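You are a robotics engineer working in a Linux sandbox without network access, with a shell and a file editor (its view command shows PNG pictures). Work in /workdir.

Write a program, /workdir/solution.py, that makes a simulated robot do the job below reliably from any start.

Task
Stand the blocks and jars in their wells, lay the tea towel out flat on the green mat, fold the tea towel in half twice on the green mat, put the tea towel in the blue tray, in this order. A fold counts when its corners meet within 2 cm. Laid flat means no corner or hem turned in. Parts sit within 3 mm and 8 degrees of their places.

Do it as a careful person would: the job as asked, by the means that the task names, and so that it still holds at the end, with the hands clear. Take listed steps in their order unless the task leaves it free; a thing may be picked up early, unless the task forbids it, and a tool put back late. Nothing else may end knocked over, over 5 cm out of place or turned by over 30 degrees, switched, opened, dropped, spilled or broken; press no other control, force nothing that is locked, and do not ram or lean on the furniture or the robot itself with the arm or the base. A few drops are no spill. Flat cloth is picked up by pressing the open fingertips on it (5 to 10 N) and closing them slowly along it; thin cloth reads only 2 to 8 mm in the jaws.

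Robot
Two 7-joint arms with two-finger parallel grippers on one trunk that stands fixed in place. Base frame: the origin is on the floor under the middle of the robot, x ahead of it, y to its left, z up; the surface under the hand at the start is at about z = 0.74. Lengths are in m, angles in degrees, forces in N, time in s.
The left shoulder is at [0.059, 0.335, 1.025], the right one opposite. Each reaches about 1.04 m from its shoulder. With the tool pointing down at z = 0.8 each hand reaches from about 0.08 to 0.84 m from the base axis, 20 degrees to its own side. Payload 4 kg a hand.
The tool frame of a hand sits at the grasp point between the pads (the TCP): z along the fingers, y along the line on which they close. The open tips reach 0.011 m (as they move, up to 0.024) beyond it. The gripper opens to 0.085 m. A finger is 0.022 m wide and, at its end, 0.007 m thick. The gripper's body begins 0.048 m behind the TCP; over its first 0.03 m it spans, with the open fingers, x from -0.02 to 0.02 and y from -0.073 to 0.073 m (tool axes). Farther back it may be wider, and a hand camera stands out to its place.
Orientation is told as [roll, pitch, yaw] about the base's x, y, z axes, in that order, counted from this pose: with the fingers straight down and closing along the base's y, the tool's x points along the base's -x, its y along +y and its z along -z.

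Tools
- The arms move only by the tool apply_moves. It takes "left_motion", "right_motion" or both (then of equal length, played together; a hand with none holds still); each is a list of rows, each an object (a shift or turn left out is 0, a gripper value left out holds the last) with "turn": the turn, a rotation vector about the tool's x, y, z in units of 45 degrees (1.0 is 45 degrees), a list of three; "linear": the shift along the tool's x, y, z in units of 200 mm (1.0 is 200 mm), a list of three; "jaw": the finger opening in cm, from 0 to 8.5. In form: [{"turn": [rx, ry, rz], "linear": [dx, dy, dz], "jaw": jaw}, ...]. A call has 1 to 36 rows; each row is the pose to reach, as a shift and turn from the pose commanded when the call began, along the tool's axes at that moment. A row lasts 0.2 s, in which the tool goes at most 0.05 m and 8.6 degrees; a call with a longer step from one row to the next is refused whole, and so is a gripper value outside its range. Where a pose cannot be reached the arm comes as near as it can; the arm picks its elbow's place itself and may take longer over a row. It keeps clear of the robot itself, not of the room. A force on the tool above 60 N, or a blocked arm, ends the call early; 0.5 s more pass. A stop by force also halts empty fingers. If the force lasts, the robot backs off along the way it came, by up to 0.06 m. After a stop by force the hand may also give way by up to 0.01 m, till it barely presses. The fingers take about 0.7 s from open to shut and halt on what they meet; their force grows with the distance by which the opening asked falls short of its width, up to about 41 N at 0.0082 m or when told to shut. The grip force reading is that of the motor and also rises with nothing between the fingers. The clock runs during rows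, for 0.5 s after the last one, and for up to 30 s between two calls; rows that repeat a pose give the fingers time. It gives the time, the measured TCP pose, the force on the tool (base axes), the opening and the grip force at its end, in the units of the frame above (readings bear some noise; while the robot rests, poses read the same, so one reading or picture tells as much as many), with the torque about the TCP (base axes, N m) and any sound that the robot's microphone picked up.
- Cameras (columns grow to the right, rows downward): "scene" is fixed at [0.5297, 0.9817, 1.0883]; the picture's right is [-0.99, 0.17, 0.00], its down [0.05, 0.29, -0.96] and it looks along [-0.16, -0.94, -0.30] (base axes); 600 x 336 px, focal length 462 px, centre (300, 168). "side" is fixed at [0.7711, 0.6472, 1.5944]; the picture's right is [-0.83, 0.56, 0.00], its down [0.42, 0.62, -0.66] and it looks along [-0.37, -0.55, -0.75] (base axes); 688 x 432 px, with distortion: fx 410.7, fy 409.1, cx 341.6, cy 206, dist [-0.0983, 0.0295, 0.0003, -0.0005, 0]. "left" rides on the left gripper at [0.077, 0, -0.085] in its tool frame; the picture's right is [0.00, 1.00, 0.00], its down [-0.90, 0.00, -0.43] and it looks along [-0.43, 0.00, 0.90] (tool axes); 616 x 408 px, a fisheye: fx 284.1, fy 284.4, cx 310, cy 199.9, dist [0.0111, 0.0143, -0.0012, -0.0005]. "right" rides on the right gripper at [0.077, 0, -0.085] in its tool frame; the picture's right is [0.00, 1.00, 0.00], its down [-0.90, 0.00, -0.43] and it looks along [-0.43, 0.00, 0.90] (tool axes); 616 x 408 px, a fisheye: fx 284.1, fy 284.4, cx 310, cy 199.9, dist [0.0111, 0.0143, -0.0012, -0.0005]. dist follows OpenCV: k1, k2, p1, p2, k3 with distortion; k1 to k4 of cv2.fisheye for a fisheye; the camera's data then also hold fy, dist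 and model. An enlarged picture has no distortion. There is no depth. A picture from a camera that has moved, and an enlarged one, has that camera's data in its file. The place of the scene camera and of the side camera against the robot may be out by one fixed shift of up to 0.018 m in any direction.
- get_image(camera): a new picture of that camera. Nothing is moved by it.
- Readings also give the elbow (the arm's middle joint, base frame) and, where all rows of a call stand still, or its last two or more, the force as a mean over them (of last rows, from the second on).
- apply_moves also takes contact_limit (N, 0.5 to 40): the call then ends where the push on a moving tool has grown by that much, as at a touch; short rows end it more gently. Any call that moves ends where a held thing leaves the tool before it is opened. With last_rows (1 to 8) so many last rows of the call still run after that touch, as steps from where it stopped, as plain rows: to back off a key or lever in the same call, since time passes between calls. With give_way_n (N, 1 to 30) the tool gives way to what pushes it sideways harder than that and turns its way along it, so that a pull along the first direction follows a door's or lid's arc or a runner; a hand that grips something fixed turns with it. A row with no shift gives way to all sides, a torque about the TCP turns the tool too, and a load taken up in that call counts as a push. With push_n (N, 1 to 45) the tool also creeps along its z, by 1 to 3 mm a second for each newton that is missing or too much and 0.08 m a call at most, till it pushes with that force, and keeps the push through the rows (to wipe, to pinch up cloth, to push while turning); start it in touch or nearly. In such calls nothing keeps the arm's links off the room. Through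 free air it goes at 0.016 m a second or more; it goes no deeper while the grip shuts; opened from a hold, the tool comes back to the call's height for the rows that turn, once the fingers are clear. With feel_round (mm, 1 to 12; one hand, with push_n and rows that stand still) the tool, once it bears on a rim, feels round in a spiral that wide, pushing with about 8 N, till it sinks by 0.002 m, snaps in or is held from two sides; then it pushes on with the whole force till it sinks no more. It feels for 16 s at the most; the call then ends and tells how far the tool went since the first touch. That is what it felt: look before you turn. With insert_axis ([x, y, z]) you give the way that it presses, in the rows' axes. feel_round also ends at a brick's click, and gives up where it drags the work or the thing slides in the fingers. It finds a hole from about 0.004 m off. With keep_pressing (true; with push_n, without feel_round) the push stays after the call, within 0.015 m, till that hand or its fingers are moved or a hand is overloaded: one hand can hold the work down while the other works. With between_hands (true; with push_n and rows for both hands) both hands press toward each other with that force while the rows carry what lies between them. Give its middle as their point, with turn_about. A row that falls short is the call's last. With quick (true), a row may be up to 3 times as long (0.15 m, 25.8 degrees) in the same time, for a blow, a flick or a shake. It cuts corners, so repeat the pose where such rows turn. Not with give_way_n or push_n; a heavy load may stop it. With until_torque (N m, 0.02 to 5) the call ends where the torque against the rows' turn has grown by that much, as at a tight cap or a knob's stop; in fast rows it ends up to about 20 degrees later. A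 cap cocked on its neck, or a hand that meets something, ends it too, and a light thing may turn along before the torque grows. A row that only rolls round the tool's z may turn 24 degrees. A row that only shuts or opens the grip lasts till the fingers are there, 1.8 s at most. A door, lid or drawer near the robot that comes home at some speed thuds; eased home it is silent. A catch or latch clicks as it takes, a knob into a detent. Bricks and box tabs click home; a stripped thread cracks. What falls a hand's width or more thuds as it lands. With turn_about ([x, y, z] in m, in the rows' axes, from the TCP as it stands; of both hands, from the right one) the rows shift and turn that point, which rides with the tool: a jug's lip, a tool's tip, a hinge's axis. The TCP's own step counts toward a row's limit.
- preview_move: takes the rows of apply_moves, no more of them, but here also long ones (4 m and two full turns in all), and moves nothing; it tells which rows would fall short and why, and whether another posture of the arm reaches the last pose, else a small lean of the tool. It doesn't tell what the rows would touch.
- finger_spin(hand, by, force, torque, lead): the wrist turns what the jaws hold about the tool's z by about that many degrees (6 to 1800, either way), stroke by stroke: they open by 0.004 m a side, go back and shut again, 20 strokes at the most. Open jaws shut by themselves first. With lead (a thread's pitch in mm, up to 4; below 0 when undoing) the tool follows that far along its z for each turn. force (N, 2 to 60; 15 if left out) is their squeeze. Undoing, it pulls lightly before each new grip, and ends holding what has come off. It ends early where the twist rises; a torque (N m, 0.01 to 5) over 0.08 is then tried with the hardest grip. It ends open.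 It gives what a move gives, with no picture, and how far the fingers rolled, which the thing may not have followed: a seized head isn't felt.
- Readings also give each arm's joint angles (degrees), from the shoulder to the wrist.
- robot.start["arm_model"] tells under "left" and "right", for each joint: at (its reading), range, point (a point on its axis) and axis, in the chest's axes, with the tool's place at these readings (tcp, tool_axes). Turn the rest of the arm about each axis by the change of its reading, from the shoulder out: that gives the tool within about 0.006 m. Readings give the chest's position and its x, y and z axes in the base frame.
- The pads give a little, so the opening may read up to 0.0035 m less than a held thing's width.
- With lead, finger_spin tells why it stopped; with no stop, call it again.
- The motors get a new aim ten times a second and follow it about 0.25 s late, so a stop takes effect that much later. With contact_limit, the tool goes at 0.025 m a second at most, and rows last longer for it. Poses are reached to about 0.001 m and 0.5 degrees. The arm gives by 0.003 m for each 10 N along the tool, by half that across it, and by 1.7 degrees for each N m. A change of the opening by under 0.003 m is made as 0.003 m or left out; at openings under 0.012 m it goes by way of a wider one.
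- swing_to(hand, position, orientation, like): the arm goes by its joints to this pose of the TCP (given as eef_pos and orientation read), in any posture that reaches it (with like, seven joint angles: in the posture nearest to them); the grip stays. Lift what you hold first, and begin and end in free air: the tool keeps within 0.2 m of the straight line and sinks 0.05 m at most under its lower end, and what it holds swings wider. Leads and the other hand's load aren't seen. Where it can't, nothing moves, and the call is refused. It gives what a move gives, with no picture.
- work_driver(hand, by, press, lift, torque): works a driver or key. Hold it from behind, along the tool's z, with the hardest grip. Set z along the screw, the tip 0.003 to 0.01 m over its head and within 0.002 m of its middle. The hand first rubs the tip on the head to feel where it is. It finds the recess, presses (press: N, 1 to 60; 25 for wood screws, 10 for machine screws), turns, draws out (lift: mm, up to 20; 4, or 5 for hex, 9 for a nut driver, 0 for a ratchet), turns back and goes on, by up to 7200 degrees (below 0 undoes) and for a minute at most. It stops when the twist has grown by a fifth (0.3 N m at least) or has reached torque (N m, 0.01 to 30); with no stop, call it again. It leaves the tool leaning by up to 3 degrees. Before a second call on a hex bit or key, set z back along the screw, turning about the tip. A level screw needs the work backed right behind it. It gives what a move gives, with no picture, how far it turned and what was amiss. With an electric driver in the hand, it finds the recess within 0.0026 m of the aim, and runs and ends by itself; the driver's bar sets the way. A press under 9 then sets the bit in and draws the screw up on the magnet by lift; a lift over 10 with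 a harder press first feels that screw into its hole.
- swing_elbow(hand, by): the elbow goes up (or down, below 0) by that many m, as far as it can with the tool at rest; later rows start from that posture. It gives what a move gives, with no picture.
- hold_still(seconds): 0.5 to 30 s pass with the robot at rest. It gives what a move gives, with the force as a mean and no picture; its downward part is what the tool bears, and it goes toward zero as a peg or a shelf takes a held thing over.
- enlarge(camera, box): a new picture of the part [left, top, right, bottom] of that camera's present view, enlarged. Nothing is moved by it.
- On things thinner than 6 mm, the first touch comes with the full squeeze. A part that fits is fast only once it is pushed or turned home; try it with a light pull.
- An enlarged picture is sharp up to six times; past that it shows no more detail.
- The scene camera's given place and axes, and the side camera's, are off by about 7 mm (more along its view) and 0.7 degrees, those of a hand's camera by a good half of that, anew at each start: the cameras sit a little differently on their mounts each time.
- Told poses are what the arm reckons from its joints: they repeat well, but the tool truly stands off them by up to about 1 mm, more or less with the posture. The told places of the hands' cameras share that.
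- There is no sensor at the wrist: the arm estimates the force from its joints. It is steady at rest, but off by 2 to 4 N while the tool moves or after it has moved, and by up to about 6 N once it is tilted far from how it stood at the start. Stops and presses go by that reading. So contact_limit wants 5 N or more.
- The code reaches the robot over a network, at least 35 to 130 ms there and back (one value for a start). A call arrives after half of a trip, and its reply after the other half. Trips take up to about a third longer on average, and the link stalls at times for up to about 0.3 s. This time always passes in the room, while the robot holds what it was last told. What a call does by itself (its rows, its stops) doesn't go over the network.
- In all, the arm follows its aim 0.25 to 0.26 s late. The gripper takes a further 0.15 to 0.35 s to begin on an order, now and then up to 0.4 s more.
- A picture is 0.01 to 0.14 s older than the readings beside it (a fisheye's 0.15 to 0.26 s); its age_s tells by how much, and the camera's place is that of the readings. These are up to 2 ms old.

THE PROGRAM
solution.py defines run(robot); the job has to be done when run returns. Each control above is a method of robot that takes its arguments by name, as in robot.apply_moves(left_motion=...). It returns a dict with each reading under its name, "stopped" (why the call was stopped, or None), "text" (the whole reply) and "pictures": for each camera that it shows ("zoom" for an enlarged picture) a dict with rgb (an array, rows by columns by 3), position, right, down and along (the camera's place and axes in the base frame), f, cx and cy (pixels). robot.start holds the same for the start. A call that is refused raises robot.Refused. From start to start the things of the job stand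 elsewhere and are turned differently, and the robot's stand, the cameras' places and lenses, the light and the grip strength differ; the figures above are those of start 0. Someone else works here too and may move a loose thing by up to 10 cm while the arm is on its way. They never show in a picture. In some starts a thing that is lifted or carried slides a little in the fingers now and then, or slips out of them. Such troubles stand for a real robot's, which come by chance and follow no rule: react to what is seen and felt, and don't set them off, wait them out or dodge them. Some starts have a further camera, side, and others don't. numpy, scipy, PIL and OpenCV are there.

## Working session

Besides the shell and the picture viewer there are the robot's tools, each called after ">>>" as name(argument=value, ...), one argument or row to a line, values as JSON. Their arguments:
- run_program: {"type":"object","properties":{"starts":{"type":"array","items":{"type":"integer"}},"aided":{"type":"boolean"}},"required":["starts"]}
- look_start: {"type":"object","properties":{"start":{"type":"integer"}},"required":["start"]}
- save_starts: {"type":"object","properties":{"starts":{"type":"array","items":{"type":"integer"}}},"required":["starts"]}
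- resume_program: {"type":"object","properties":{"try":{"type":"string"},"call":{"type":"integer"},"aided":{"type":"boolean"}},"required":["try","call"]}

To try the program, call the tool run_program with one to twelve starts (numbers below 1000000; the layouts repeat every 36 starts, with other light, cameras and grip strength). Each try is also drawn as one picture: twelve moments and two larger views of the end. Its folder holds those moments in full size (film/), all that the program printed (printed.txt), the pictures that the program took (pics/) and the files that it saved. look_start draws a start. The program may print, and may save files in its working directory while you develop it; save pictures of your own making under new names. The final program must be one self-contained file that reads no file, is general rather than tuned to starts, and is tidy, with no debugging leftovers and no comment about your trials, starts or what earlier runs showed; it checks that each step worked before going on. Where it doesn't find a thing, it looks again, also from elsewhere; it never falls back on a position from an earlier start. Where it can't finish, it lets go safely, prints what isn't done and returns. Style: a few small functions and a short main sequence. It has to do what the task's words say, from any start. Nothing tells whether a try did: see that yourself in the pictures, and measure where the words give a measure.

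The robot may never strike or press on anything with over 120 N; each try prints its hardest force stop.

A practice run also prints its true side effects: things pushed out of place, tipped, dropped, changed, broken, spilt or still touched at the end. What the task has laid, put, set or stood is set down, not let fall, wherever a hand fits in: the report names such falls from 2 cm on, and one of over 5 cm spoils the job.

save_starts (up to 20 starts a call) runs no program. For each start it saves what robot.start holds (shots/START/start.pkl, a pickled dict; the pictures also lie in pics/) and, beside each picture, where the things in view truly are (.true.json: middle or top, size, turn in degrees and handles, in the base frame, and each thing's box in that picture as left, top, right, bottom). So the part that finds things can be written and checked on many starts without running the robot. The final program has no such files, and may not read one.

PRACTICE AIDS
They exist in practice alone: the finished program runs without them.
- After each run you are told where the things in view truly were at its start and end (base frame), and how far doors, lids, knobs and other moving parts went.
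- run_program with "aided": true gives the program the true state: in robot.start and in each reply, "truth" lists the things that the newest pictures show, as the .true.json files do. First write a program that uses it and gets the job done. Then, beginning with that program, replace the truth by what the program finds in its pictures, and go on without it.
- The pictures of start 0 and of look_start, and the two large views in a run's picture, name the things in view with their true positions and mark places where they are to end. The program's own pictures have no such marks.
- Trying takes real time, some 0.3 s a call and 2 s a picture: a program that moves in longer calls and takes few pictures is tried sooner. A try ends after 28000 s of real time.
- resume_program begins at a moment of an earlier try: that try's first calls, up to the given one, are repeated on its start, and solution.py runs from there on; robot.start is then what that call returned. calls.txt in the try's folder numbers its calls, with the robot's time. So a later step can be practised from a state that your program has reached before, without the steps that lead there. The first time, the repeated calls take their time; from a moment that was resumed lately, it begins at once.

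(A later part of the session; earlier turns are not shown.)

```bash
cd /workdir; ls; wc -l src/*.py; cat build.sh; cat src/core.py
```

```text
build.sh
last.sh
lib.sh
mont.py
pics
rows.py
runs
sh.sh
shots
solution.py
src
start0
tl.sh
v
   243 src/core.py
    82 src/dev.py
   107 src/dev0.py
    14 src/e1.py
     6 src/e10.py
    28 src/e2.py
    43 src/e3.py
     8 src/e4.py
    17 src/e5.py
    10 src/e6.py
    14 src/e7.py
    32 src/e8.py
    14 src/e9.py
    32 src/off.py
   296 src/parts.py
   324 src/seeing.py
   590 src/towel.py
   256 src/vision.py
    20 src/x.py
  2136 total
cd /workdir; cat src/core.py src/vision.py src/seeing.py $(ls src/parts.py 2>/dev/null) src/towel.py src/dev.py src/$1.py > solution.py; python3 -c "import solution" 2>&1 | grep -v "getcwd\|START\|int()" | tail -3; python3 -m pyflakes solution.py 2>/dev/null | head
"""Seat the printing blocks and ink jars, then flatten the tea towel, fold it twice and put it in the tray."""
from dataclasses import dataclass, field, replace
from itertools import product

import cv2
import numpy as np
from scipy import ndimage
from scipy.optimize import least_squares
from scipy.spatial.transform import Rotation

HANDS = ("left", "right")
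SIDE = {"left": 1, "right": -1}
OTHER = {"left": "right", "right": "left"}
SHOULDER = {"left": np.array([0.06, 0.33, 1.025]), "right": np.array([0.06, -0.33, 1.025])}
UPPER_ARM, FOREARM, HAND_LENGTH = 0.4208, 0.3143, 0.3095
FINGERS_DOWN = np.diag([-1.0, 1.0, -1.0])
UP = np.array([0.0, 0.0, 1.0])
TABLE_Z = 0.74
FREE_Z = 0.90
WIDE = 0.085


class Trouble(Exception):
    """A step did not work out."""


# ---------------------------------------------------------------- geometry

def unit(v):
    return np.asarray(v, float) / max(np.linalg.norm(v), 1e-12)


def heading(v):
    return float(np.degrees(np.arctan2(v[1], v[0])))


def direction(degrees):
    return np.array([np.cos(np.radians(degrees)), np.sin(np.radians(degrees))])


def left_of(v):
    return np.array([-v[1], v[0]])


def at(xy, z):
    return np.array([xy[0], xy[1], z])


def wrap(angle, period=360.0):
    return (angle + period / 2) % period - period / 2


def turn(rotation_vector):
    return Rotation.from_rotvec(rotation_vector).as_matrix()


def about_z(degrees):
    return turn(UP * np.radians(degrees))


def leaning(lean):
    """The turn that swings the downward direction toward `lean` (x, y), by its length in degrees."""
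    return turn(np.radians([lean[1], -lean[0], 0.0]))


def lean_of(downward):
    return unit(downward[:2]) * np.degrees(np.arccos(np.clip(-unit(downward)[2], -1, 1)))


# ---------------------------------------------------------------- the arms

@dataclass
class Pose:
    """A tool pose. The yaw is not wrapped, so a move between two poses winds the wrist the intended way."""
    pos: np.ndarray
    yaw: float
    lean: np.ndarray = field(default_factory=lambda: np.zeros(2))
    jaw: float = None

    @property
    def axes(self):
        return leaning(self.lean) @ about_z(self.yaw) @ FINGERS_DOWN

    def moved(self, shift, **changes):
        return replace(self, pos=self.pos + shift, **changes)

    def toward(self, other, share):
        return Pose(self.pos + (other.pos - self.pos) * share, self.yaw + (other.yaw - self.yaw) * share,
                    self.lean + (other.lean - self.lean) * share, other.jaw)


def pose_from(pos, axes, near_yaw):
    lean = lean_of(axes[:, 2])
    yaw = heading((leaning(lean).T @ axes @ FINGERS_DOWN)[:, 0])
    return Pose(np.array(pos, float), near_yaw + wrap(yaw - near_yaw), lean)


def easy_yaw(hand, pos, yaw, period=180.0, near=None):
    """Of the yaws equal to `yaw` modulo `period`, one well inside the wrist's range (the nearest to `near`)."""
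    middle = heading(np.asarray(pos)[:2] - SHOULDER[hand][:2]) - 180
    options = middle + wrap(yaw - middle, period) + period * np.arange(-6, 7)
    options = options[np.abs(options - middle) <= max(150, period / 2)]
    return float(options[np.argmin(np.abs(options - (middle if near is None else near)))])


def posture(hand, pose):
    """The wrist's distance from the shoulder and rough joint angles for a pose, with the elbow up."""
    to_wrist = pose.pos - HAND_LENGTH * pose.axes[:, 2] - SHOULDER[hand]
    span, azimuth = np.linalg.norm(to_wrist), heading(to_wrist)
    shoulder_angle, wrist_angle = (np.degrees(np.arccos(np.clip((a * a + span * span - b * b) / (2 * a * span), -1, 1)))
                                   for a, b in ((UPPER_ARM, FOREARM), (FOREARM, UPPER_ARM)))
    upper_arm = np.degrees(np.arccos(to_wrist[2] / span)) - shoulder_angle
    elbow = shoulder_angle + wrist_angle
    forearm = at(direction(azimuth) * np.sin(np.radians(upper_arm + elbow)), np.cos(np.radians(upper_arm + elbow)))
    wrist = np.degrees(np.arccos(np.clip(forearm @ pose.axes[:, 2], -1, 1)))
    return span, [-SIDE[hand] * azimuth, upper_arm, 0.0, elbow, 0.0, wrist, SIDE[hand] * (azimuth - 180 - pose.yaw)]


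def arm_margin(hand, pose):
    """How far, roughly in degrees, the joints stay from their awkward ends; below 0 the pose is out of easy reach."""
    span, joints = posture(hand, pose)
    return min((0.712 - span) * 400, (span - 0.262) * 400, joints[1] - 6, 112 - joints[5])


def reachable(hand, pose, way=None):
    """The pose, with the fingers leaning as far as its reach needs: along `way`, or else in line with the shoulder."""
    way = unit((pose.pos - SHOULDER[hand])[:2] if way is None else way)
    options = (replace(pose, lean=pose.lean + way * extra) for extra in sorted(range(-50, 62), key=abs))
    return max(options, key=lambda option: min(arm_margin(hand, option), 0))


def tip_reach(opening):
    """How far the fingertips reach beyond the tool's point."""
    return 0.025 - 0.014 * (opening / WIDE) ** 2.6


def hand_boxes(pose, opening):
    """The corners of boxes round the two pads, the two fingers, the gripper's body and its camera."""
    tip, half = tip_reach(opening), opening / 2
    spans = [((-0.0115, 0.0115), (side * half, side * (half + 0.008)), (tip - 0.04, tip)) for side in (1, -1)]
    spans += [((-0.013, 0.013), (side * half, side * (half + 0.022)), (tip - 0.07, tip - 0.022)) for side in (1, -1)]
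    spans += [((-0.035, 0.035), (-0.06, 0.06), (-0.16, -0.05)), ((0.05, 0.105), (-0.03, 0.03), (-0.13, -0.07))]
    return np.array([list(product(*span)) for span in spans]) @ pose.axes.T + pose.pos


class Arms:
    """The robot with its latest readings, driven by poses in the base frame."""

    def __init__(self, robot):
        self.robot = robot
        self.reading = robot.start
        self.yaw = {hand: 0.0 for hand in HANDS}

    def pose(self, hand):
        axes = Rotation.from_euler("xyz", self.reading[hand + "_orientation"], degrees=True).as_matrix()
        return pose_from(self.reading[hand + "_eef_pos"], axes @ FINGERS_DOWN, self.yaw[hand])

    def width(self, hand):
        return self.reading[hand + "_width"]

    def force(self, hand):
        return np.array(self.reading[hand + "_ft_force"])

    def rest(self, seconds=0.5):
        self.reading = self.robot.hold_still(seconds=seconds)

    def play(self, paths, **options):
        """Runs one call of rows through the given poses; tells why it was stopped, if it was."""
        motions = {}
        for hand, path in paths.items():
            start = self.pose(hand)
            motions[hand + "_motion"] = [self.row(start, pose) for pose in path]
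        self.reading = self.robot.apply_moves(**motions, **options)
        for hand, path in paths.items():
            self.yaw[hand] = min(path, key=lambda pose: np.linalg.norm(pose.axes - self.pose(hand).axes)).yaw
        return self.reading["stopped"]

    @staticmethod
    def row(start, pose):
        row = {"linear": (start.axes.T @ (pose.pos - start.pos) / 0.2).tolist(),
               "turn": (Rotation.from_matrix(start.axes.T @ pose.axes).as_rotvec() / (np.pi / 4)).tolist()}
        if pose.jaw is not None:
            row["jaw"] = float(np.clip(pose.jaw, 0, WIDE) * 100)
        return row

    def move(self, goals, step=0.045, **options):
        """Takes each hand through its poses in step with the other; tells why it was stopped, if it was."""
        legs = {hand: [self.pose(hand)] + (goal if isinstance(goal, list) else [goal]) for hand, goal in goals.items()}
        paths = {hand: [] for hand in legs}
        for i in range(1, max(map(len, legs.values()))):
            ends = {hand: (leg[min(i, len(leg)) - 1], leg[min(i, len(leg) - 1)]) for hand, leg in legs.items()}
            count = max(self.rows_between(a, b, step) for a, b in ends.values())
            for hand, (a, b) in ends.items():
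                paths[hand] += [a.toward(b, (k + 1) / count) for k in range(count)]
        total = len(next(iter(paths.values())))
        size = int(np.ceil(total / np.ceil(total / 36)))
        for first in range(0, total, size):
            part = {hand: path[first:first + size] for hand, path in paths.items()}
            stopped = self.play(part, **options)
            if stopped:
                return stopped
            if any(self.rows_between(self.pose(hand), path[-1], 0.012, 4.0) > 1 for hand, path in part.items()):
                return "fell short"
        return None

    @staticmethod
    def rows_between(a, b, step, degrees=8.2):
        angle = np.hypot(b.yaw - a.yaw, np.linalg.norm(b.lean - a.lean))
        stretch = 1 + 0.3 * np.sin(np.radians(max(np.linalg.norm(a.lean), np.linalg.norm(b.lean)) / 2))
        return max(1, int(np.ceil(np.linalg.norm(b.pos - a.pos) / step)), int(np.ceil(angle * stretch / degrees)))

    def go(self, goals, **options):
        """A move that has to arrive."""
        stopped = self.move(goals, **options)
        if stopped == "fell short":
            last = {hand: goal[-1] if isinstance(goal, list) else goal for hand, goal in goals.items()}
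            stopped = self.move(last, **options)
        if stopped:
            raise Trouble(f"the arm did not arrive ({stopped})")

    def swing(self, hand, pose):
        """Takes a hand through free air to a pose, joint by joint, and leaves its elbow up."""
        angles = Rotation.from_matrix(pose.axes @ FINGERS_DOWN).as_euler("xyz", degrees=True)
        try:
            self.reading = self.robot.swing_to(hand=hand, position=pose.pos.tolist(), orientation=angles.tolist(),
                                               like=[float(angle) for angle in posture(hand, pose)[1]])
        except self.robot.Refused:
            return self.go({hand: pose})
        self.yaw[hand] = pose.yaw
        if self.reading["stopped"]:
            raise Trouble(f"the arm did not arrive ({self.reading['stopped']})")

    def travel(self, hand, pose):
        """Takes a hand up, across in free air and down to a pose."""
        here = self.pose(hand)
        if here.pos[2] < FREE_Z - 0.01:
            self.go({hand: reachable(hand, replace(here, pos=at(here.pos, FREE_Z)))})
        self.swing(hand, reachable(hand, replace(pose, pos=at(pose.pos, max(pose.pos[2], FREE_Z)))))
        if pose.pos[2] < FREE_Z or (pose.jaw is not None and abs(pose.jaw - self.width(hand)) > 0.003):
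            self.go({hand: pose})

    def set_jaws(self, widths):
        self.play({hand: [replace(self.pose(hand), jaw=width)] * 2 for hand, width in widths.items()})
```

```bash
cd /workdir; cat src/vision.py
```

```text
# ---------------------------------------------------------------- pictures

MAT_SIZE = np.array([0.37, 0.54])
MAT_COLOUR = np.array([95.0, 140.0, 116.0])
EDGE_FLOOR = 0.035


def sample(image, pixels):
    """The image's values at pixel positions (any shape, the last axis being column and row); 0 outside."""
    flat = np.asarray(pixels, np.float32).reshape(-1, 2)
    padded = np.concatenate([flat, np.zeros((1024 - len(flat) % 1024, 2), np.float32)]).reshape(-1, 1024, 2)
    values = cv2.remap(image, padded, None, cv2.INTER_LINEAR)
    return values.reshape((-1,) + image.shape[2:])[:len(flat)].reshape(np.shape(pixels)[:-1] + image.shape[2:])


def softened(errors, scale):
    """Errors for a least-squares fit in which those far over `scale` count for little."""
    return np.sign(errors) * scale * np.sqrt(np.log1p((errors / scale) ** 2))


def tints(rgb):
    """Red and blue against green, on a log scale and counted from the mat's colour."""
    level = np.log((rgb + 2.0) / (MAT_COLOUR + 2.0))
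    return level[..., 0] - level[..., 1], level[..., 2] - level[..., 1]


def largest(mask):
    labels, count = ndimage.label(mask)
    return labels == 1 + np.argmax(np.bincount(labels.ravel())[1:]) if count else mask


def opened(mask, size):
    disc = cv2.getStructuringElement(cv2.MORPH_ELLIPSE, (size, size))
    return cv2.morphologyEx(mask.astype(np.uint8), cv2.MORPH_OPEN, disc) > 0


def outline(mask):
    contours, _ = cv2.findContours(mask.astype(np.uint8), cv2.RETR_EXTERNAL, cv2.CHAIN_APPROX_NONE)
    return max(contours, key=len)[:, 0].astype(float)


def doubled(vectors):
    """Vectors with twice their angle and the square of their length, so that opposite ones agree."""
    x, y = np.moveaxis(vectors, -1, 0)
    return np.stack([x * x - y * y, 2 * x * y], -1)


class View:
    """An enlarged picture and its camera, corrected for how that truly sits on the hand."""

    def __init__(self, picture, mount=np.zeros(6), gain=np.ones(3), fingers=()):
        self.picture = picture
        self.rgb = picture["rgb"].astype(np.float32) * np.float32(gain)
        self.focus, self.middle = picture["f"], np.array([picture["cx"], picture["cy"]]) - 0.5
        self.remount(mount)
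        self.clear = np.pad(np.ones(np.array(self.rgb.shape[:2]) - 8, np.float32), 4)
        for corners in fingers:
            self.hide(corners)
        level = np.log(cv2.GaussianBlur(self.rgb, (0, 0), 1.0) + 8.0)
        self.slopes = np.dstack(np.gradient(level, axis=(1, 0)))
        self.fields = {}

    def hide(self, points):
        """Marks what lies behind the points' hull as not to be seen."""
        cv2.fillConvexPoly(self.clear, cv2.convexHull(np.int32(self.project(points).clip(-5000, 5000))), 0.0)

    def edges(self, blur):
        """The picture's edges as doubled normals, all of about the same strength, spread over some pixels."""
        if blur not in self.fields:
            slopes = np.stack([self.slopes[..., :3], self.slopes[..., 3:]], -1)
            power = (slopes ** 2).sum((2, 3))
            field = doubled(slopes).sum(2) / (EDGE_FLOOR ** 2 + 0.5 * (power + cv2.dilate(power, np.ones((3, 3)))))[..., None]
            self.fields[blur] = cv2.GaussianBlur(field, (0, 0), blur) * np.hypot(1, blur / 1.5)
        return self.fields[blur]

    def rings(self, radius):
        """For each pixel, how much of a circle of that radius round it is an edge."""
        span = np.arange(-int(radius) - 3, int(radius) + 4)
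        edges = self.edges(round(max(radius / 4, 3)) / 2)
        offsets = np.dstack(np.meshgrid(span, span))
        distance = np.linalg.norm(offsets, axis=2, keepdims=True) + 1e-6
        ring = np.exp(-(distance - radius) ** 2)
        kernel = np.float32(doubled(offsets / distance) * ring / ring.sum())
        return sum(cv2.filter2D(edges[..., k], -1, kernel[..., k]) for k in (0, 1))

    def pixels_at(self, points):
        """Pixels to the metre at the points' distance."""
        return self.focus / np.maximum((points - self.origin) @ self.axes[:, 2], 0.02)

    def remount(self, mount):
        told = np.column_stack([self.picture[key] for key in ("right", "down", "along")])
        self.axes, self.origin = told @ turn(mount[:3]), self.picture["position"] + told @ mount[3:]

    def project(self, points):
        local = (points - self.origin) @ self.axes
        return local[..., :2] / np.maximum(local[..., 2:], 1e-3) * self.focus + self.middle

    def on_level(self, pixels, z):
        """Where the rays through the pixels meet the level z."""
        rays = np.insert((pixels - self.middle) / self.focus, 2, 1.0, axis=-1) @ self.axes.T
        return self.origin + rays * (z - self.origin[2]) / np.minimum(rays[..., 2:], -1e-3)


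def green_patch(view):
    """The mat's pixels in a picture that is not yet colour-balanced."""
    red, green, blue = np.moveaxis(cv2.GaussianBlur(view.rgb, (0, 0), 1.5), -1, 0)
    return largest(opened((green > 1.15 * red) & (green > 1.04 * blue) & (green > 35), 5))


def mat_border(view):
    """Pixel positions, to a fraction, where the mat borders on the bare table."""
    smooth = cv2.GaussianBlur(view.rgb, (0, 0), 1.0)
    redness = smooth[..., 0] - 0.96 * smooth[..., 1]
    slope = np.dstack(np.gradient(redness)[::-1])
    points = outline(largest(opened(redness < 0, 5) & (tints(smooth)[1] < 0.2)))[::3]
    for _ in range(2):
        rise = sample(slope, points)
        points = points - np.clip(rise * (sample(redness, points) / (1 + (rise ** 2).sum(1)))[:, None], -1, 1)
    beyond = sample(smooth, points + 4 * rise / (1e-3 + np.linalg.norm(rise, axis=1, keepdims=True)))
    red, blue = tints(beyond)
    return points[(np.abs(red - 0.56) < 0.12) & (blue < 0) & (beyond[:, 1] > 80)]


def fit_mount(views, mat, doubt):
    """The camera's offset on its hand, and the mat's place within `doubt`, that make all views agree on the mat."""
    borders = [mat_border(view) for view in views]
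    guess = np.array([0.0] * 6 + [*mat.middle, mat.turn])
    leeway = np.array([0.008] * 3 + [0.005] * 3 + [doubt, doubt, 200 * doubt])

    def gaps(values):
        for view, border in zip(views, borders):
            view.remount(values[:6])
            local = (view.on_level(border, TABLE_Z) - at(values[6:8], 0)) @ about_z(values[8])
            yield (np.abs(local[:, :2]) - MAT_SIZE / 2).max(1)

    def misfit(values, scale):
        return np.concatenate([softened(gap, scale) / 0.004 for gap in gaps(values)] + [(values - guess) / leeway])

    values = guess
    for scale in (0.01, 0.002, 0.001):
        values = least_squares(misfit, values, args=(scale,), x_scale=leeway).x
    log('CAL', np.degrees(values[:3]), values[3:], np.median(np.abs(np.concatenate(list(gaps(values))))))
    return values[:6], Frame(values[6:8], values[8])


class TopView:
    """A picture laid out on a level: one pixel to the millimetre, columns along x and rows along y."""

    def __init__(self, view, middle, size, z=TABLE_Z + 0.002):
        self.corner = np.asarray(middle)[:2] - np.asarray(size) / 2
        columns, rows = (np.arange(int(side * 1000)) for side in size)
        self.xy = self.place(np.dstack(np.meshgrid(columns, rows)))
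        self.rgb = sample(view.rgb, view.project(np.insert(self.xy, 2, z, axis=2)))

    def place(self, pixels):
        return self.corner + np.asarray(pixels) / 1000

    def read(self, image, xy):
        return sample(image.astype(np.float32), (np.asarray(xy) - self.corner) * 1000)


@dataclass
class Frame:
    """The middle of something that lies on the table, and how it is turned."""
    middle: np.ndarray
    turn: float = 0.0

    @property
    def ahead(self):
        return direction(self.turn)

    @property
    def left(self):
        return direction(self.turn + 90)

    def place(self, ahead=0.0, left=0.0):
        return self.middle + ahead * self.ahead + left * self.left

    def local(self, xy):
        return (xy - self.middle) @ np.column_stack([self.ahead, self.left])


class Eye:
    """The camera on a hand."""

    def __init__(self, arms, hand):
        self.arms, self.hand, self.mount, self.gain = arms, hand, np.zeros(6), np.ones(3)
        self.lens, tool = arms.robot.start["pictures"][hand], arms.pose(hand)
        self.place = tool.axes.T @ (self.lens["position"] - tool.pos)
        self.axes = tool.axes.T @ np.column_stack([self.lens[key] for key in ("right", "down", "along")])

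    def picture(self, target, half_angle):
        """An enlarged view round a point, from where the hand is."""
        tool = self.arms.pose(self.hand)
        ray = self.axes.T @ (tool.axes.T @ (target - tool.pos) - self.place)
        pixel = [self.lens["cx"], self.lens["cy"]] + self.lens["f"] * np.arccos(unit(ray)[2]) * unit(ray[:2])
        size, reach = np.array(self.lens["rgb"].shape[1::-1]), self.lens["f"] * np.radians(half_angle)
        box = [*np.clip(pixel - reach, 0, size - 40), *np.clip(pixel + reach, 40, size)]
        picture = self.arms.robot.enlarge(camera=self.hand, box=[int(side) for side in box])["pictures"]["zoom"]
        return View(picture, self.mount, self.gain, hand_boxes(tool, self.arms.width(self.hand))[:4])

    def look(self, target, yaw, distance, half_angle, slant=12.0):
        """Brings the camera to that distance from a point, `slant` degrees off the vertical, and takes a view."""
        lens = target + distance * at(-direction(yaw) * np.sin(np.radians(slant)), np.cos(np.radians(slant)))
        pose = Pose(lens, easy_yaw(self.hand, lens, yaw, 360), jaw=WIDE)
        self.arms.travel(self.hand, reachable(self.hand, pose.moved(-pose.axes @ self.place)))
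        return self.picture(target, half_angle)

    def find_mat(self, spots):
        """Looks at one spot after another till the whole mat shows, and balances the colours on it."""
        spots = [np.array(spot) for spot in spots]
        for _ in range(6):
            view = self.look(at(spots.pop(0), TABLE_Z), -180, 0.42, 42)
            patch = green_patch(view)
            if patch.sum() > 2000:
                rim = view.on_level(outline(patch), TABLE_Z)[:, :2]
                middle, size, angle = cv2.minAreaRect(np.float32(rim * 1000))
                if np.abs(np.sort(size) / 1000 - MAT_SIZE).max() < 0.04:
                    self.gain = MAT_COLOUR / np.median(view.rgb[patch], axis=0)
                    return Frame(np.array(middle) / 1000, wrap(angle, 90))
                spots.insert(0, np.array(middle) / 1000)
            if not spots:
                break
        raise Trouble("the green mat was not found")

    def calibrate(self, mat, doubt, stations):
        """Learns how the camera truly sits from views of the mat; returns the mat as they show it."""
        views = [self.look(at(mat.place(ahead, left), TABLE_Z), yaw, distance, 38, 18)
                 for ahead, left, yaw, distance in stations]
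        self.mount, mat = fit_mount(views, mat, doubt)
        return mat


PARKED = {"left": Pose(np.array([0.45, 0.55, 0.97]), -180.0), "right": Pose(np.array([0.45, -0.40, 0.97]), -180.0)}
STATIONS = {"left": ((0, 0, -180, 0.40), (0, -0.08, -270, 0.36), (0.13, 0.22, -270, 0.25), (0.13, 0.22, -180, 0.25),
                     (0.13, 0.22, -90, 0.25), (0, 0.08, -90, 0.36), (0.05, 0.1, 0, 0.38)),
            "right": ((0, -0.04, -180, 0.38), (0, -0.1, -90, 0.34))}


def park(arms, hand):
    if np.linalg.norm(arms.pose(hand).pos - PARKED[hand].pos) > 0.02:
        arms.travel(hand, PARKED[hand])


def set_up_eyes(arms):
    """Both hand cameras, calibrated on the mat, and the mat."""
    eyes = {hand: Eye(arms, hand) for hand in HANDS}
    park(arms, "right")
    mat = eyes["left"].calibrate(eyes["left"].find_mat([(0.5, 0.1), (0.45, 0.4), (0.45, -0.15)]), 0.02, STATIONS["left"])
    park(arms, "left")
    eyes["right"].find_mat([mat.middle, mat.place(0, -0.1)])
    eyes["right"].calibrate(mat, 0.00002, STATIONS["right"])
    park(arms, "right")
    return eyes, mat
```

```bash
cd /workdir; cat src/seeing.py
```

```text
# ---------------------------------------------------------------- seeing the parts

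RUBBER, BASE_HEIGHT, HEAD_HEIGHT, HEAD_RADIUS = 0.0028, 0.015, 0.032, 0.008
KNOB = ((0.0063, 0.017), (0.0063, 0.0225), (0.008, 0.0265), (0.008, 0.032), (0.008, 0.037), (0.0072, 0.039), (0.005, 0.04))
JAR_RADIUS, LID_HEIGHT, JAR_HEIGHT = 0.012, 0.0325, 0.042
HOLDER_SIZE, HOLDER_TOP, WELL_DEPTH, PLAY = np.array([0.15, 0.16]), 0.767, 0.011, 0.0008
BOARD_SIZE, BOARD_TOP, BOARD_OFFSET = np.array([0.345, 0.19]), 0.749, np.array([-0.085, 0.0])


def regular(sides, inradius):
    """A regular polygon with one side square to -x, counter-clockwise."""
    angles = 180 + (np.arange(sides) + 0.5) * 360 / sides
    return direction(angles).T * inradius / np.cos(np.pi / sides)


def oblong(length, width):
    return regular(4, 0.5) * [length, width]


def wall_normals(polygon):
    return -np.array([left_of(unit(b - a)) for a, b in zip(polygon, np.roll(polygon, -1, axis=0))])


def prism(polygon, bottom, top):
    """The faces of an upright prism, each as its outward normal and its offset."""
    walls = [(*normal, 0, normal @ corner) for normal, corner in zip(wall_normals(polygon), polygon)]
    return np.array(walls + [(0, 0, 1, top), (0, 0, -1, -bottom)])


def rim_edges(polygon, z, facing, spacing=0.004):
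    """Samples along a level polygon: point, tangent and the normals of the two faces that meet there."""
    for a, b in zip(polygon, np.roll(polygon, -1, axis=0)):
        count, along = max(1, round(np.linalg.norm(b - a) / spacing)), unit(b - a)
        wall = at(-left_of(along), 0)
        for share in (np.arange(count) + 0.5) / count:
            yield at(a + (b - a) * share, z), at(along, 0), wall, facing * UP if facing else wall


def corner_edges(polygon, heights):
    for before, corner, after in zip(np.roll(polygon, 1, axis=0), polygon, np.roll(polygon, -1, axis=0)):
        for z in heights:
            yield at(corner, z), UP, at(-left_of(unit(corner - before)), 0), at(-left_of(unit(after - corner)), 0)


def turned_surface(profile):
    """Samples of a surface of revolution. They have no tangent and count where they are seen edge-on."""
    for a, b in zip(np.array(profile), np.array(profile[1:])):
        (radius, z), (outward, upward) = (a + b) / 2, -left_of(unit(b - a))
        for radial in direction(np.arange(0, 360, 20)).T:
            yield at(radius * radial, z), np.zeros(3), at(outward * radial, upward), at(outward * radial, upward)


class Model:
    """A thing in its own frame: the prisms that it fills, and samples of the edges that it shows."""

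    def __init__(self, solids, *edges):
        self.solids, self.samples = solids, np.array([edge for group in edges for edge in group])
        self.points, self.tangents, self.normals = self.samples[:, 0], self.samples[:, 1], self.samples[:, 2:]
        self.smooth = ~self.tangents.any(1)

    def above(self, height):
        return Model(self.solids, self.samples[self.points[:, 2] > height])

    def sighted(self, view, turns, places):
        """For many poses at once, the samples that the view shows: pose, sample, pixel and the edge's normal."""
        rays = np.einsum("mji,mj->mi", turns, view.origin - places)[:, None] - self.points
        facing = np.einsum("mni,nki->mnk", rays, self.normals).max(2) / np.linalg.norm(rays[:, :1], axis=2)
        pose, index = np.nonzero(np.where(self.smooth, np.abs(facing) < 0.17, facing > 0.05))
        across = np.where(self.smooth[index, None], self.normals[index, 0], np.cross(self.tangents[index], rays[pose, index]))
        pixels = view.project(np.einsum("kij,kj->ki", turns[pose], self.points[index]) + places[pose])
        normals = np.einsum("kij,kj->ki", turns[pose], across) @ view.axes[:, :2]
        shown = sample(view.clear, pixels) > 0.5
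        normals /= 1e-12 + np.linalg.norm(normals, axis=1, keepdims=True)
        return pose[shown], index[shown], pixels[shown], normals[shown]

    def support(self, views, turns, places, blur):
        """How well, from 0 to 1, the views' edges bear out each of many poses, give or take `blur` metres."""
        total, count = np.zeros(len(places)), np.full(len(places), 10.0)
        for view in views:
            pose, _, pixels, normals = self.sighted(view, turns, places)
            edges = view.edges(max(0.6, round(blur * view.pixels_at(places[0]) * 2) / 2))
            total += np.bincount(pose, (sample(edges, pixels) * doubled(normals)).sum(1), len(places))
            count += np.bincount(pose, minlength=len(places))
        return total / count

    def matches(self, view, axes, place, reach):
        """Samples with the picture's strongest edge within `reach` pixels across: point, pixel, normal, weight."""
        _, index, pixels, normals = self.sighted(view, axes[None], place[None])
        steps = np.linspace(-reach, reach, 21)
        slopes = sample(view.slopes, pixels[:, None] + steps[:, None] * normals[:, None]).reshape(-1, 21, 2, 3)
        strength = np.linalg.norm(np.einsum("nsdc,nd->nsc", slopes, normals), axis=2)
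        peaks = (strength[:, 1:-1] >= strength[:, :-2]) & (strength[:, 1:-1] > strength[:, 2:])
        best = 1 + np.argmax(peaks * np.sqrt(strength[:, 1:-1]) * (1 - 0.6 * (steps[1:-1] / reach) ** 2), axis=1)
        rows = np.arange(len(best))
        before, top, after = (strength[rows, best + k] for k in (-1, 0, 1))
        offset = steps[best] + reach / 20 * np.clip((after - before) / np.maximum(2 * top - before - after, 1e-9), -1, 1)
        weight = peaks.any(1) * top ** 2 / (EDGE_FLOOR ** 2 + (slopes[rows, best] ** 2).sum((1, 2)))
        return self.points[index], pixels + offset[:, None] * normals, normals, weight

    def misfits(self, views, axes, place, reach):
        """A function that gives, for a pose near this one, the distances in pixels to the matching edges."""
        found = [self.matches(view, axes, place, reach * view.pixels_at(place)) for view in views]
        return lambda axes, place: np.concatenate([
            weight * softened(((view.project(points @ axes.T + place) - pixels) * normals).sum(1), 0.2 * reach * view.pixels_at(place))
            for view, (points, pixels, normals, weight) in zip(views, found)])


@dataclass
class Kind:
    """A kind of part: its foot, the turn after which it looks the same, and its wells in the holder's frame."""
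    name: str
    foot: np.ndarray
    period: float
    wells: tuple

    def __post_init__(self):
        self.is_jar = len(self.wells) > 1
        if self.is_jar:
            self.handle_height, self.handle_width = JAR_HEIGHT - 0.009, 2 * JAR_RADIUS
            self.model = Model([prism(self.foot, 0, JAR_HEIGHT)], rim_edges(self.foot, 0, -1),
                               rim_edges(self.foot, LID_HEIGHT, 0), rim_edges(self.foot * 0.96, JAR_HEIGHT, 1),
                               turned_surface([(JAR_RADIUS, z) for z in np.linspace(0, LID_HEIGHT, 6)]))
        else:
            self.handle_height, self.handle_width = HEAD_HEIGHT, 2 * HEAD_RADIUS
            walls = corner_edges(self.foot, (0.007, 0.012)) if self.period > 30 else turned_surface(
                [(0.017, z) for z in (0.002, 0.008, BASE_HEIGHT)])
            self.model = Model([prism(self.foot, 0, BASE_HEIGHT), prism(regular(8, HEAD_RADIUS), BASE_HEIGHT, 0.04)],
                               rim_edges(self.foot, 0, -1), rim_edges(self.foot, RUBBER, 0),
                               rim_edges(self.foot, BASE_HEIGHT, 1), walls, turned_surface(KNOB))


KINDS = (Kind("oblong block", oblong(0.042, 0.020), 180, ((-0.042, -0.052),)),
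         Kind("square block", regular(4, 0.015), 90, ((-0.048, 0.0),)),
         Kind("round block", regular(16, 0.0167), 22.5, ((-0.048, 0.052),)),
         Kind("six-sided block", regular(6, 0.016), 60, ((0.002, -0.008),)),
         Kind("three-sided block", regular(3, 0.0115), 120, ((-0.0035, 0.045),)),
         Kind("ink jar", regular(12, JAR_RADIUS), 30, ((0.05, 0.03), (0.05, -0.035))))
WELLS = [(kind, well) for kind in KINDS for well in kind.wells]


def well_rim(kind, well):
    both = wall_normals(kind.foot) + np.roll(wall_normals(kind.foot), 1, axis=0)
    return kind.foot + well + 2 * PLAY * both / (both ** 2).sum(1, keepdims=True)


def holder_model(wells):
    """The holder with these wells empty, on its board between the board's corner stops, on the table."""
    solids = [prism(oblong(*HOLDER_SIZE), -1, 0), prism(oblong(*HOLDER_SIZE + 0.018), -1, -0.01),
              prism(oblong(*BOARD_SIZE) + BOARD_OFFSET, -1, BOARD_TOP - HOLDER_TOP),
              prism(oblong(3, 3), -1, TABLE_Z - HOLDER_TOP)]
    return Model(solids, rim_edges(oblong(*HOLDER_SIZE), 0, 1, 0.008),
                 *(rim_edges(well_rim(kind, well)[::-1], 0, 1) for kind, well in wells))


@dataclass
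class Thing:
    """A part, or the holder, as it stands: `place` is the middle of a part's foot or of the holder's top."""
    model: Model
    axes: np.ndarray
    place: np.ndarray
    kind: Kind = None

    @property
    def tilt(self):
        return np.degrees(np.arccos(np.clip(self.axes[2, 2], -1, 1)))

    @property
    def middle(self):
        return self.point(0.015 * UP)

    def point(self, local):
        return self.place + np.asarray(local) @ self.axes.T

    def local(self, points):
        return (points - self.place) @ self.axes

    def gap_to(self, points):
        """About how far the points lie outside it."""
        local = self.local(points)
        return np.min([(local @ faces[:, :3].T - faces[:, 3]).max(-1) for faces in self.model.solids], axis=0)

    def score(self, views):
        return self.model.support(views, self.axes[None], self.place[None], 0.0003)[0]

    def changes(self, amounts, frame):
        """Axes and places after shifts and turns along the frame's axes; the turns are about a block's head."""
        axes, pivot = turn(amounts[..., 3:] @ frame.T) @ self.axes, UP * HEAD_HEIGHT * (self.kind is not None)
        return axes, self.point(pivot) + amounts[..., :3] @ frame.T - axes @ pivot

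    def searched(self, views, leeway, frame=np.eye(3)):
        """The pose, within about the leeway of three shifts and three turns, that the views bear out best."""
        random, best = np.random.default_rng(0), np.zeros((1, 6))
        for spread, blur in ((1.0, 0.0015), (0.5, 0.001), (0.25, 0.0006)):
            trials = np.vstack([best, best[random.integers(len(best), size=300)] + random.normal(size=(300, 6)) * spread])
            scores = self.model.support(views, *self.changes(trials * leeway, frame), blur)
            best = trials[np.argsort(0.005 * (trials ** 2).sum(1) - scores)[:8]]
        return Thing(self.model, *self.changes(best[0] * leeway, frame), self.kind)

    def fitted(self, views, leeway, frame=np.eye(3), reaches=(0.003, 0.002, 0.001, 0.001)):
        """The pose nearby, within the leeway of three shifts and three turns, at which the edges fit the views best."""
        leeway, change = np.array(leeway), np.zeros(6)
        for reach in reaches:
            misfits = self.model.misfits(views, *self.changes(change, frame), reach)
            change = least_squares(lambda change: np.concatenate([misfits(*self.changes(change, frame)), change / leeway]),
                                   change, x_scale=np.minimum(leeway, [0.001] * 3 + [0.05] * 3), max_nfev=8).x
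        return Thing(self.model, *self.changes(change, frame), self.kind)


LOOSE = (0.004, 0.004, 0.004, 0.3, 0.3, 0.3)
SLIDING = (0.004, 0.004, 0.00002, 0.0002, 0.0002, 0.3)


def holder_in(view, middle):
    """The holder, found by its reddish top and the pattern of its wells, or None."""
    top = TopView(view, middle, (0.6, 0.6), HOLDER_TOP)
    red, blue = tints(cv2.GaussianBlur(top.rgb, (0, 0), 1.5))
    labels, _ = ndimage.label(opened((red > 0.65) & (red < 1.1) & (red + blue > 0.55), 5))
    options = []
    for patch in (labels == label for label in 1 + np.flatnonzero(np.bincount(labels.ravel())[1:] > 5000)):
        middle, size, angle = cv2.minAreaRect(np.float32(top.place(outline(patch)) * 1000))
        options += [Thing(holder_model(WELLS), about_z(angle + quarter), at(np.array(middle) / 1000, HOLDER_TOP))
                    .searched([view], (0.006, 0.006, 0, 0, 0, 0.04)).fitted([view], SLIDING)
                    for quarter in range(0, 360, 90) if max(size) < 230]
    holder = max(options, key=lambda option: option.score([view]), default=None)
    return holder if holder and holder.score([view]) > 0.3 else None


def peaks_in(values, grid, apart, count):
    """The grid points of the highest values that lie some way apart."""
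    values, grid = values.ravel().copy(), grid.reshape(-1, 3)
    for _ in range(count):
        best = grid[np.argmax(values)]
        yield best, values.max()
        values[np.linalg.norm(grid - best, axis=1) < apart] = -np.inf


def orange_in(view):
    red, blue = tints(view.rgb)
    return np.float32(red - blue > 1.55)


def seeds(views, middle, size):
    """Likely places of the blocks' heads, which look round from all sides, and of the jars' orange bodies."""
    sides = [np.arange(-side / 2, side / 2, 0.002) for side in size]
    grid = np.stack(np.meshgrid(*sides, np.arange(0.007, 0.064, 0.004)), -1) + at(middle, TABLE_Z)
    roundness, colour, count = np.zeros((3,) + grid.shape[:-1])
    for view in views:
        pixels, radius = view.project(grid), HEAD_RADIUS * view.pixels_at(grid)
        shown, radii = sample(view.clear, pixels), np.geomspace(*np.percentile(radius, [2, 98]), 5)
        nearest = np.abs(radius[..., None] - radii).argmin(-1)
        for i, ring in enumerate(radii):
            roundness += shown * (nearest == i) * sample(view.rings(ring), pixels)
        colour += shown * sample(cv2.GaussianBlur(orange_in(view), (0, 0), 0.7 * radii[2]), pixels)
        count += shown
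    count = np.maximum(count, 0.7 * len(views))
    many = round(40 * size[0])
    return list(peaks_in(roundness / count, grid, 0.015, many)), list(peaks_in(colour / count, grid, 0.03, many // 3))


def trial_turns(period):
    """Turns that cover the ways in which a part with this period may stand or lie."""
    leans = [tilt * direction(way) for tilt in (0, 12, 24, 36, 50, 65, 78, 90, 102)
             for way in np.linspace(0, 360, max(1, round(28 * np.sin(np.radians(tilt)))), endpoint=False)]
    spins = np.array([about_z(spin) for spin in (np.arange(0, period, 12) if period > 30 else [0])])
    return np.concatenate([leaning(lean) @ spins for lean in leans])


def gaps_below(points, holder):
    """How far each set of points floats over what lies beneath it; in a well it may lie lower."""
    over_wells = (np.abs(holder.local(points.mean(-2))[..., :2]) < HOLDER_SIZE / 2).all(-1)
    gaps = holder.gap_to(points).min(-1)
    return np.clip(0, gaps, gaps + WELL_DEPTH * over_wells)


def best_pose(kind, seed, views, holder):
    """The pose of a part of this kind, with its head or its body near the seed, that the views bear out best."""
    random, pivot = np.random.default_rng(0), UP * (0.016 if kind.is_jar else HEAD_HEIGHT)
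    turns = trial_turns(kind.period)
    middles = np.tile(seed, (len(turns), 1))
    for spread, keep, brood in ((1.0, 12, 20), (0.6, 6, 25), (0.3, 3, 30), (0.0, 1, 1)):
        gaps = gaps_below((kind.model.points[::3] - pivot) @ turns.transpose(0, 2, 1) + middles[:, None], holder)
        if kind.is_jar and spread == 1:
            middles, gaps = middles - gaps[:, None] * UP, 0 * gaps
        near = np.argsort(np.abs(gaps))[:max(40, (np.abs(gaps) < 0.006).sum())]
        turns, middles = turns[near], middles[near]
        scores = kind.model.support(views, turns, middles - turns @ pivot, 0.0006 + 0.0009 * spread)
        best = np.repeat(np.argsort(15 * np.abs(gaps[near]) - scores)[:keep], brood)
        noise = random.normal(size=(len(best), 6)) * spread * (np.arange(len(best)) % brood > 0)[:, None]
        turns, middles = turn(0.09 * noise[:, :3]) @ turns[best], middles[best] + 0.0015 * noise[:, 3:]
    part = Thing(kind.model, turns[0], middles[0] - turns[0] @ pivot, kind)
    return (lid_end_up(part, views) if kind.is_jar else part).fitted(views, LOOSE, reaches=(0.002, 0.001))


def end_for_end(jar):
    return replace(jar, axes=jar.axes @ FINGERS_DOWN, place=jar.point(JAR_HEIGHT * UP))


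def lid_end_up(jar, views):
    """The jar, turned end for end if its orange shows at the wrong end."""
    wrong = 0.0
    for view, end in product(views, (1, -1)):
        sight = unit(jar.local(view.origin))
        aside, cap = at(unit(sight[:2]), 0), JAR_HEIGHT * UP * (end > 0)
        orange = sample(orange_in(view), view.project(jar.point([cap, cap - 0.004 * end * UP + JAR_RADIUS * aside])))
        wrong += end * (orange - 0.4) @ [max(end * sight[2], 0), sight @ aside]
    return end_for_end(jar) if wrong > 0 else jar


def parts_in(views, holder, middle, size, kinds, known):
    """The parts of the given kinds (one may be listed twice) that the views show in a region, besides the known ones."""
    heads, bodies = ([seed for seed, strength in found if strength > least
                      and all(part.gap_to(seed) > 0.004 for part in known)]
                     for found, least in zip(seeds(views, middle, size), (0.08, 0.25)))
    found = [best_pose(kind, seed, views, holder) for kind in {kind.name: kind for kind in kinds}.values()
             for seed in (bodies if kind.is_jar else heads)]
    parts, wanted = [], [kind.name for kind in kinds]
    for part in sorted(found, key=lambda part: -part.score(views)):
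        free = all(np.linalg.norm(part.middle - other.middle) > 0.018 for other in parts + known)
        if part.kind.name in wanted and free and part.score(views) > 0.22:
            wanted.remove(part.kind.name)
            parts.append(part)
    return parts
```

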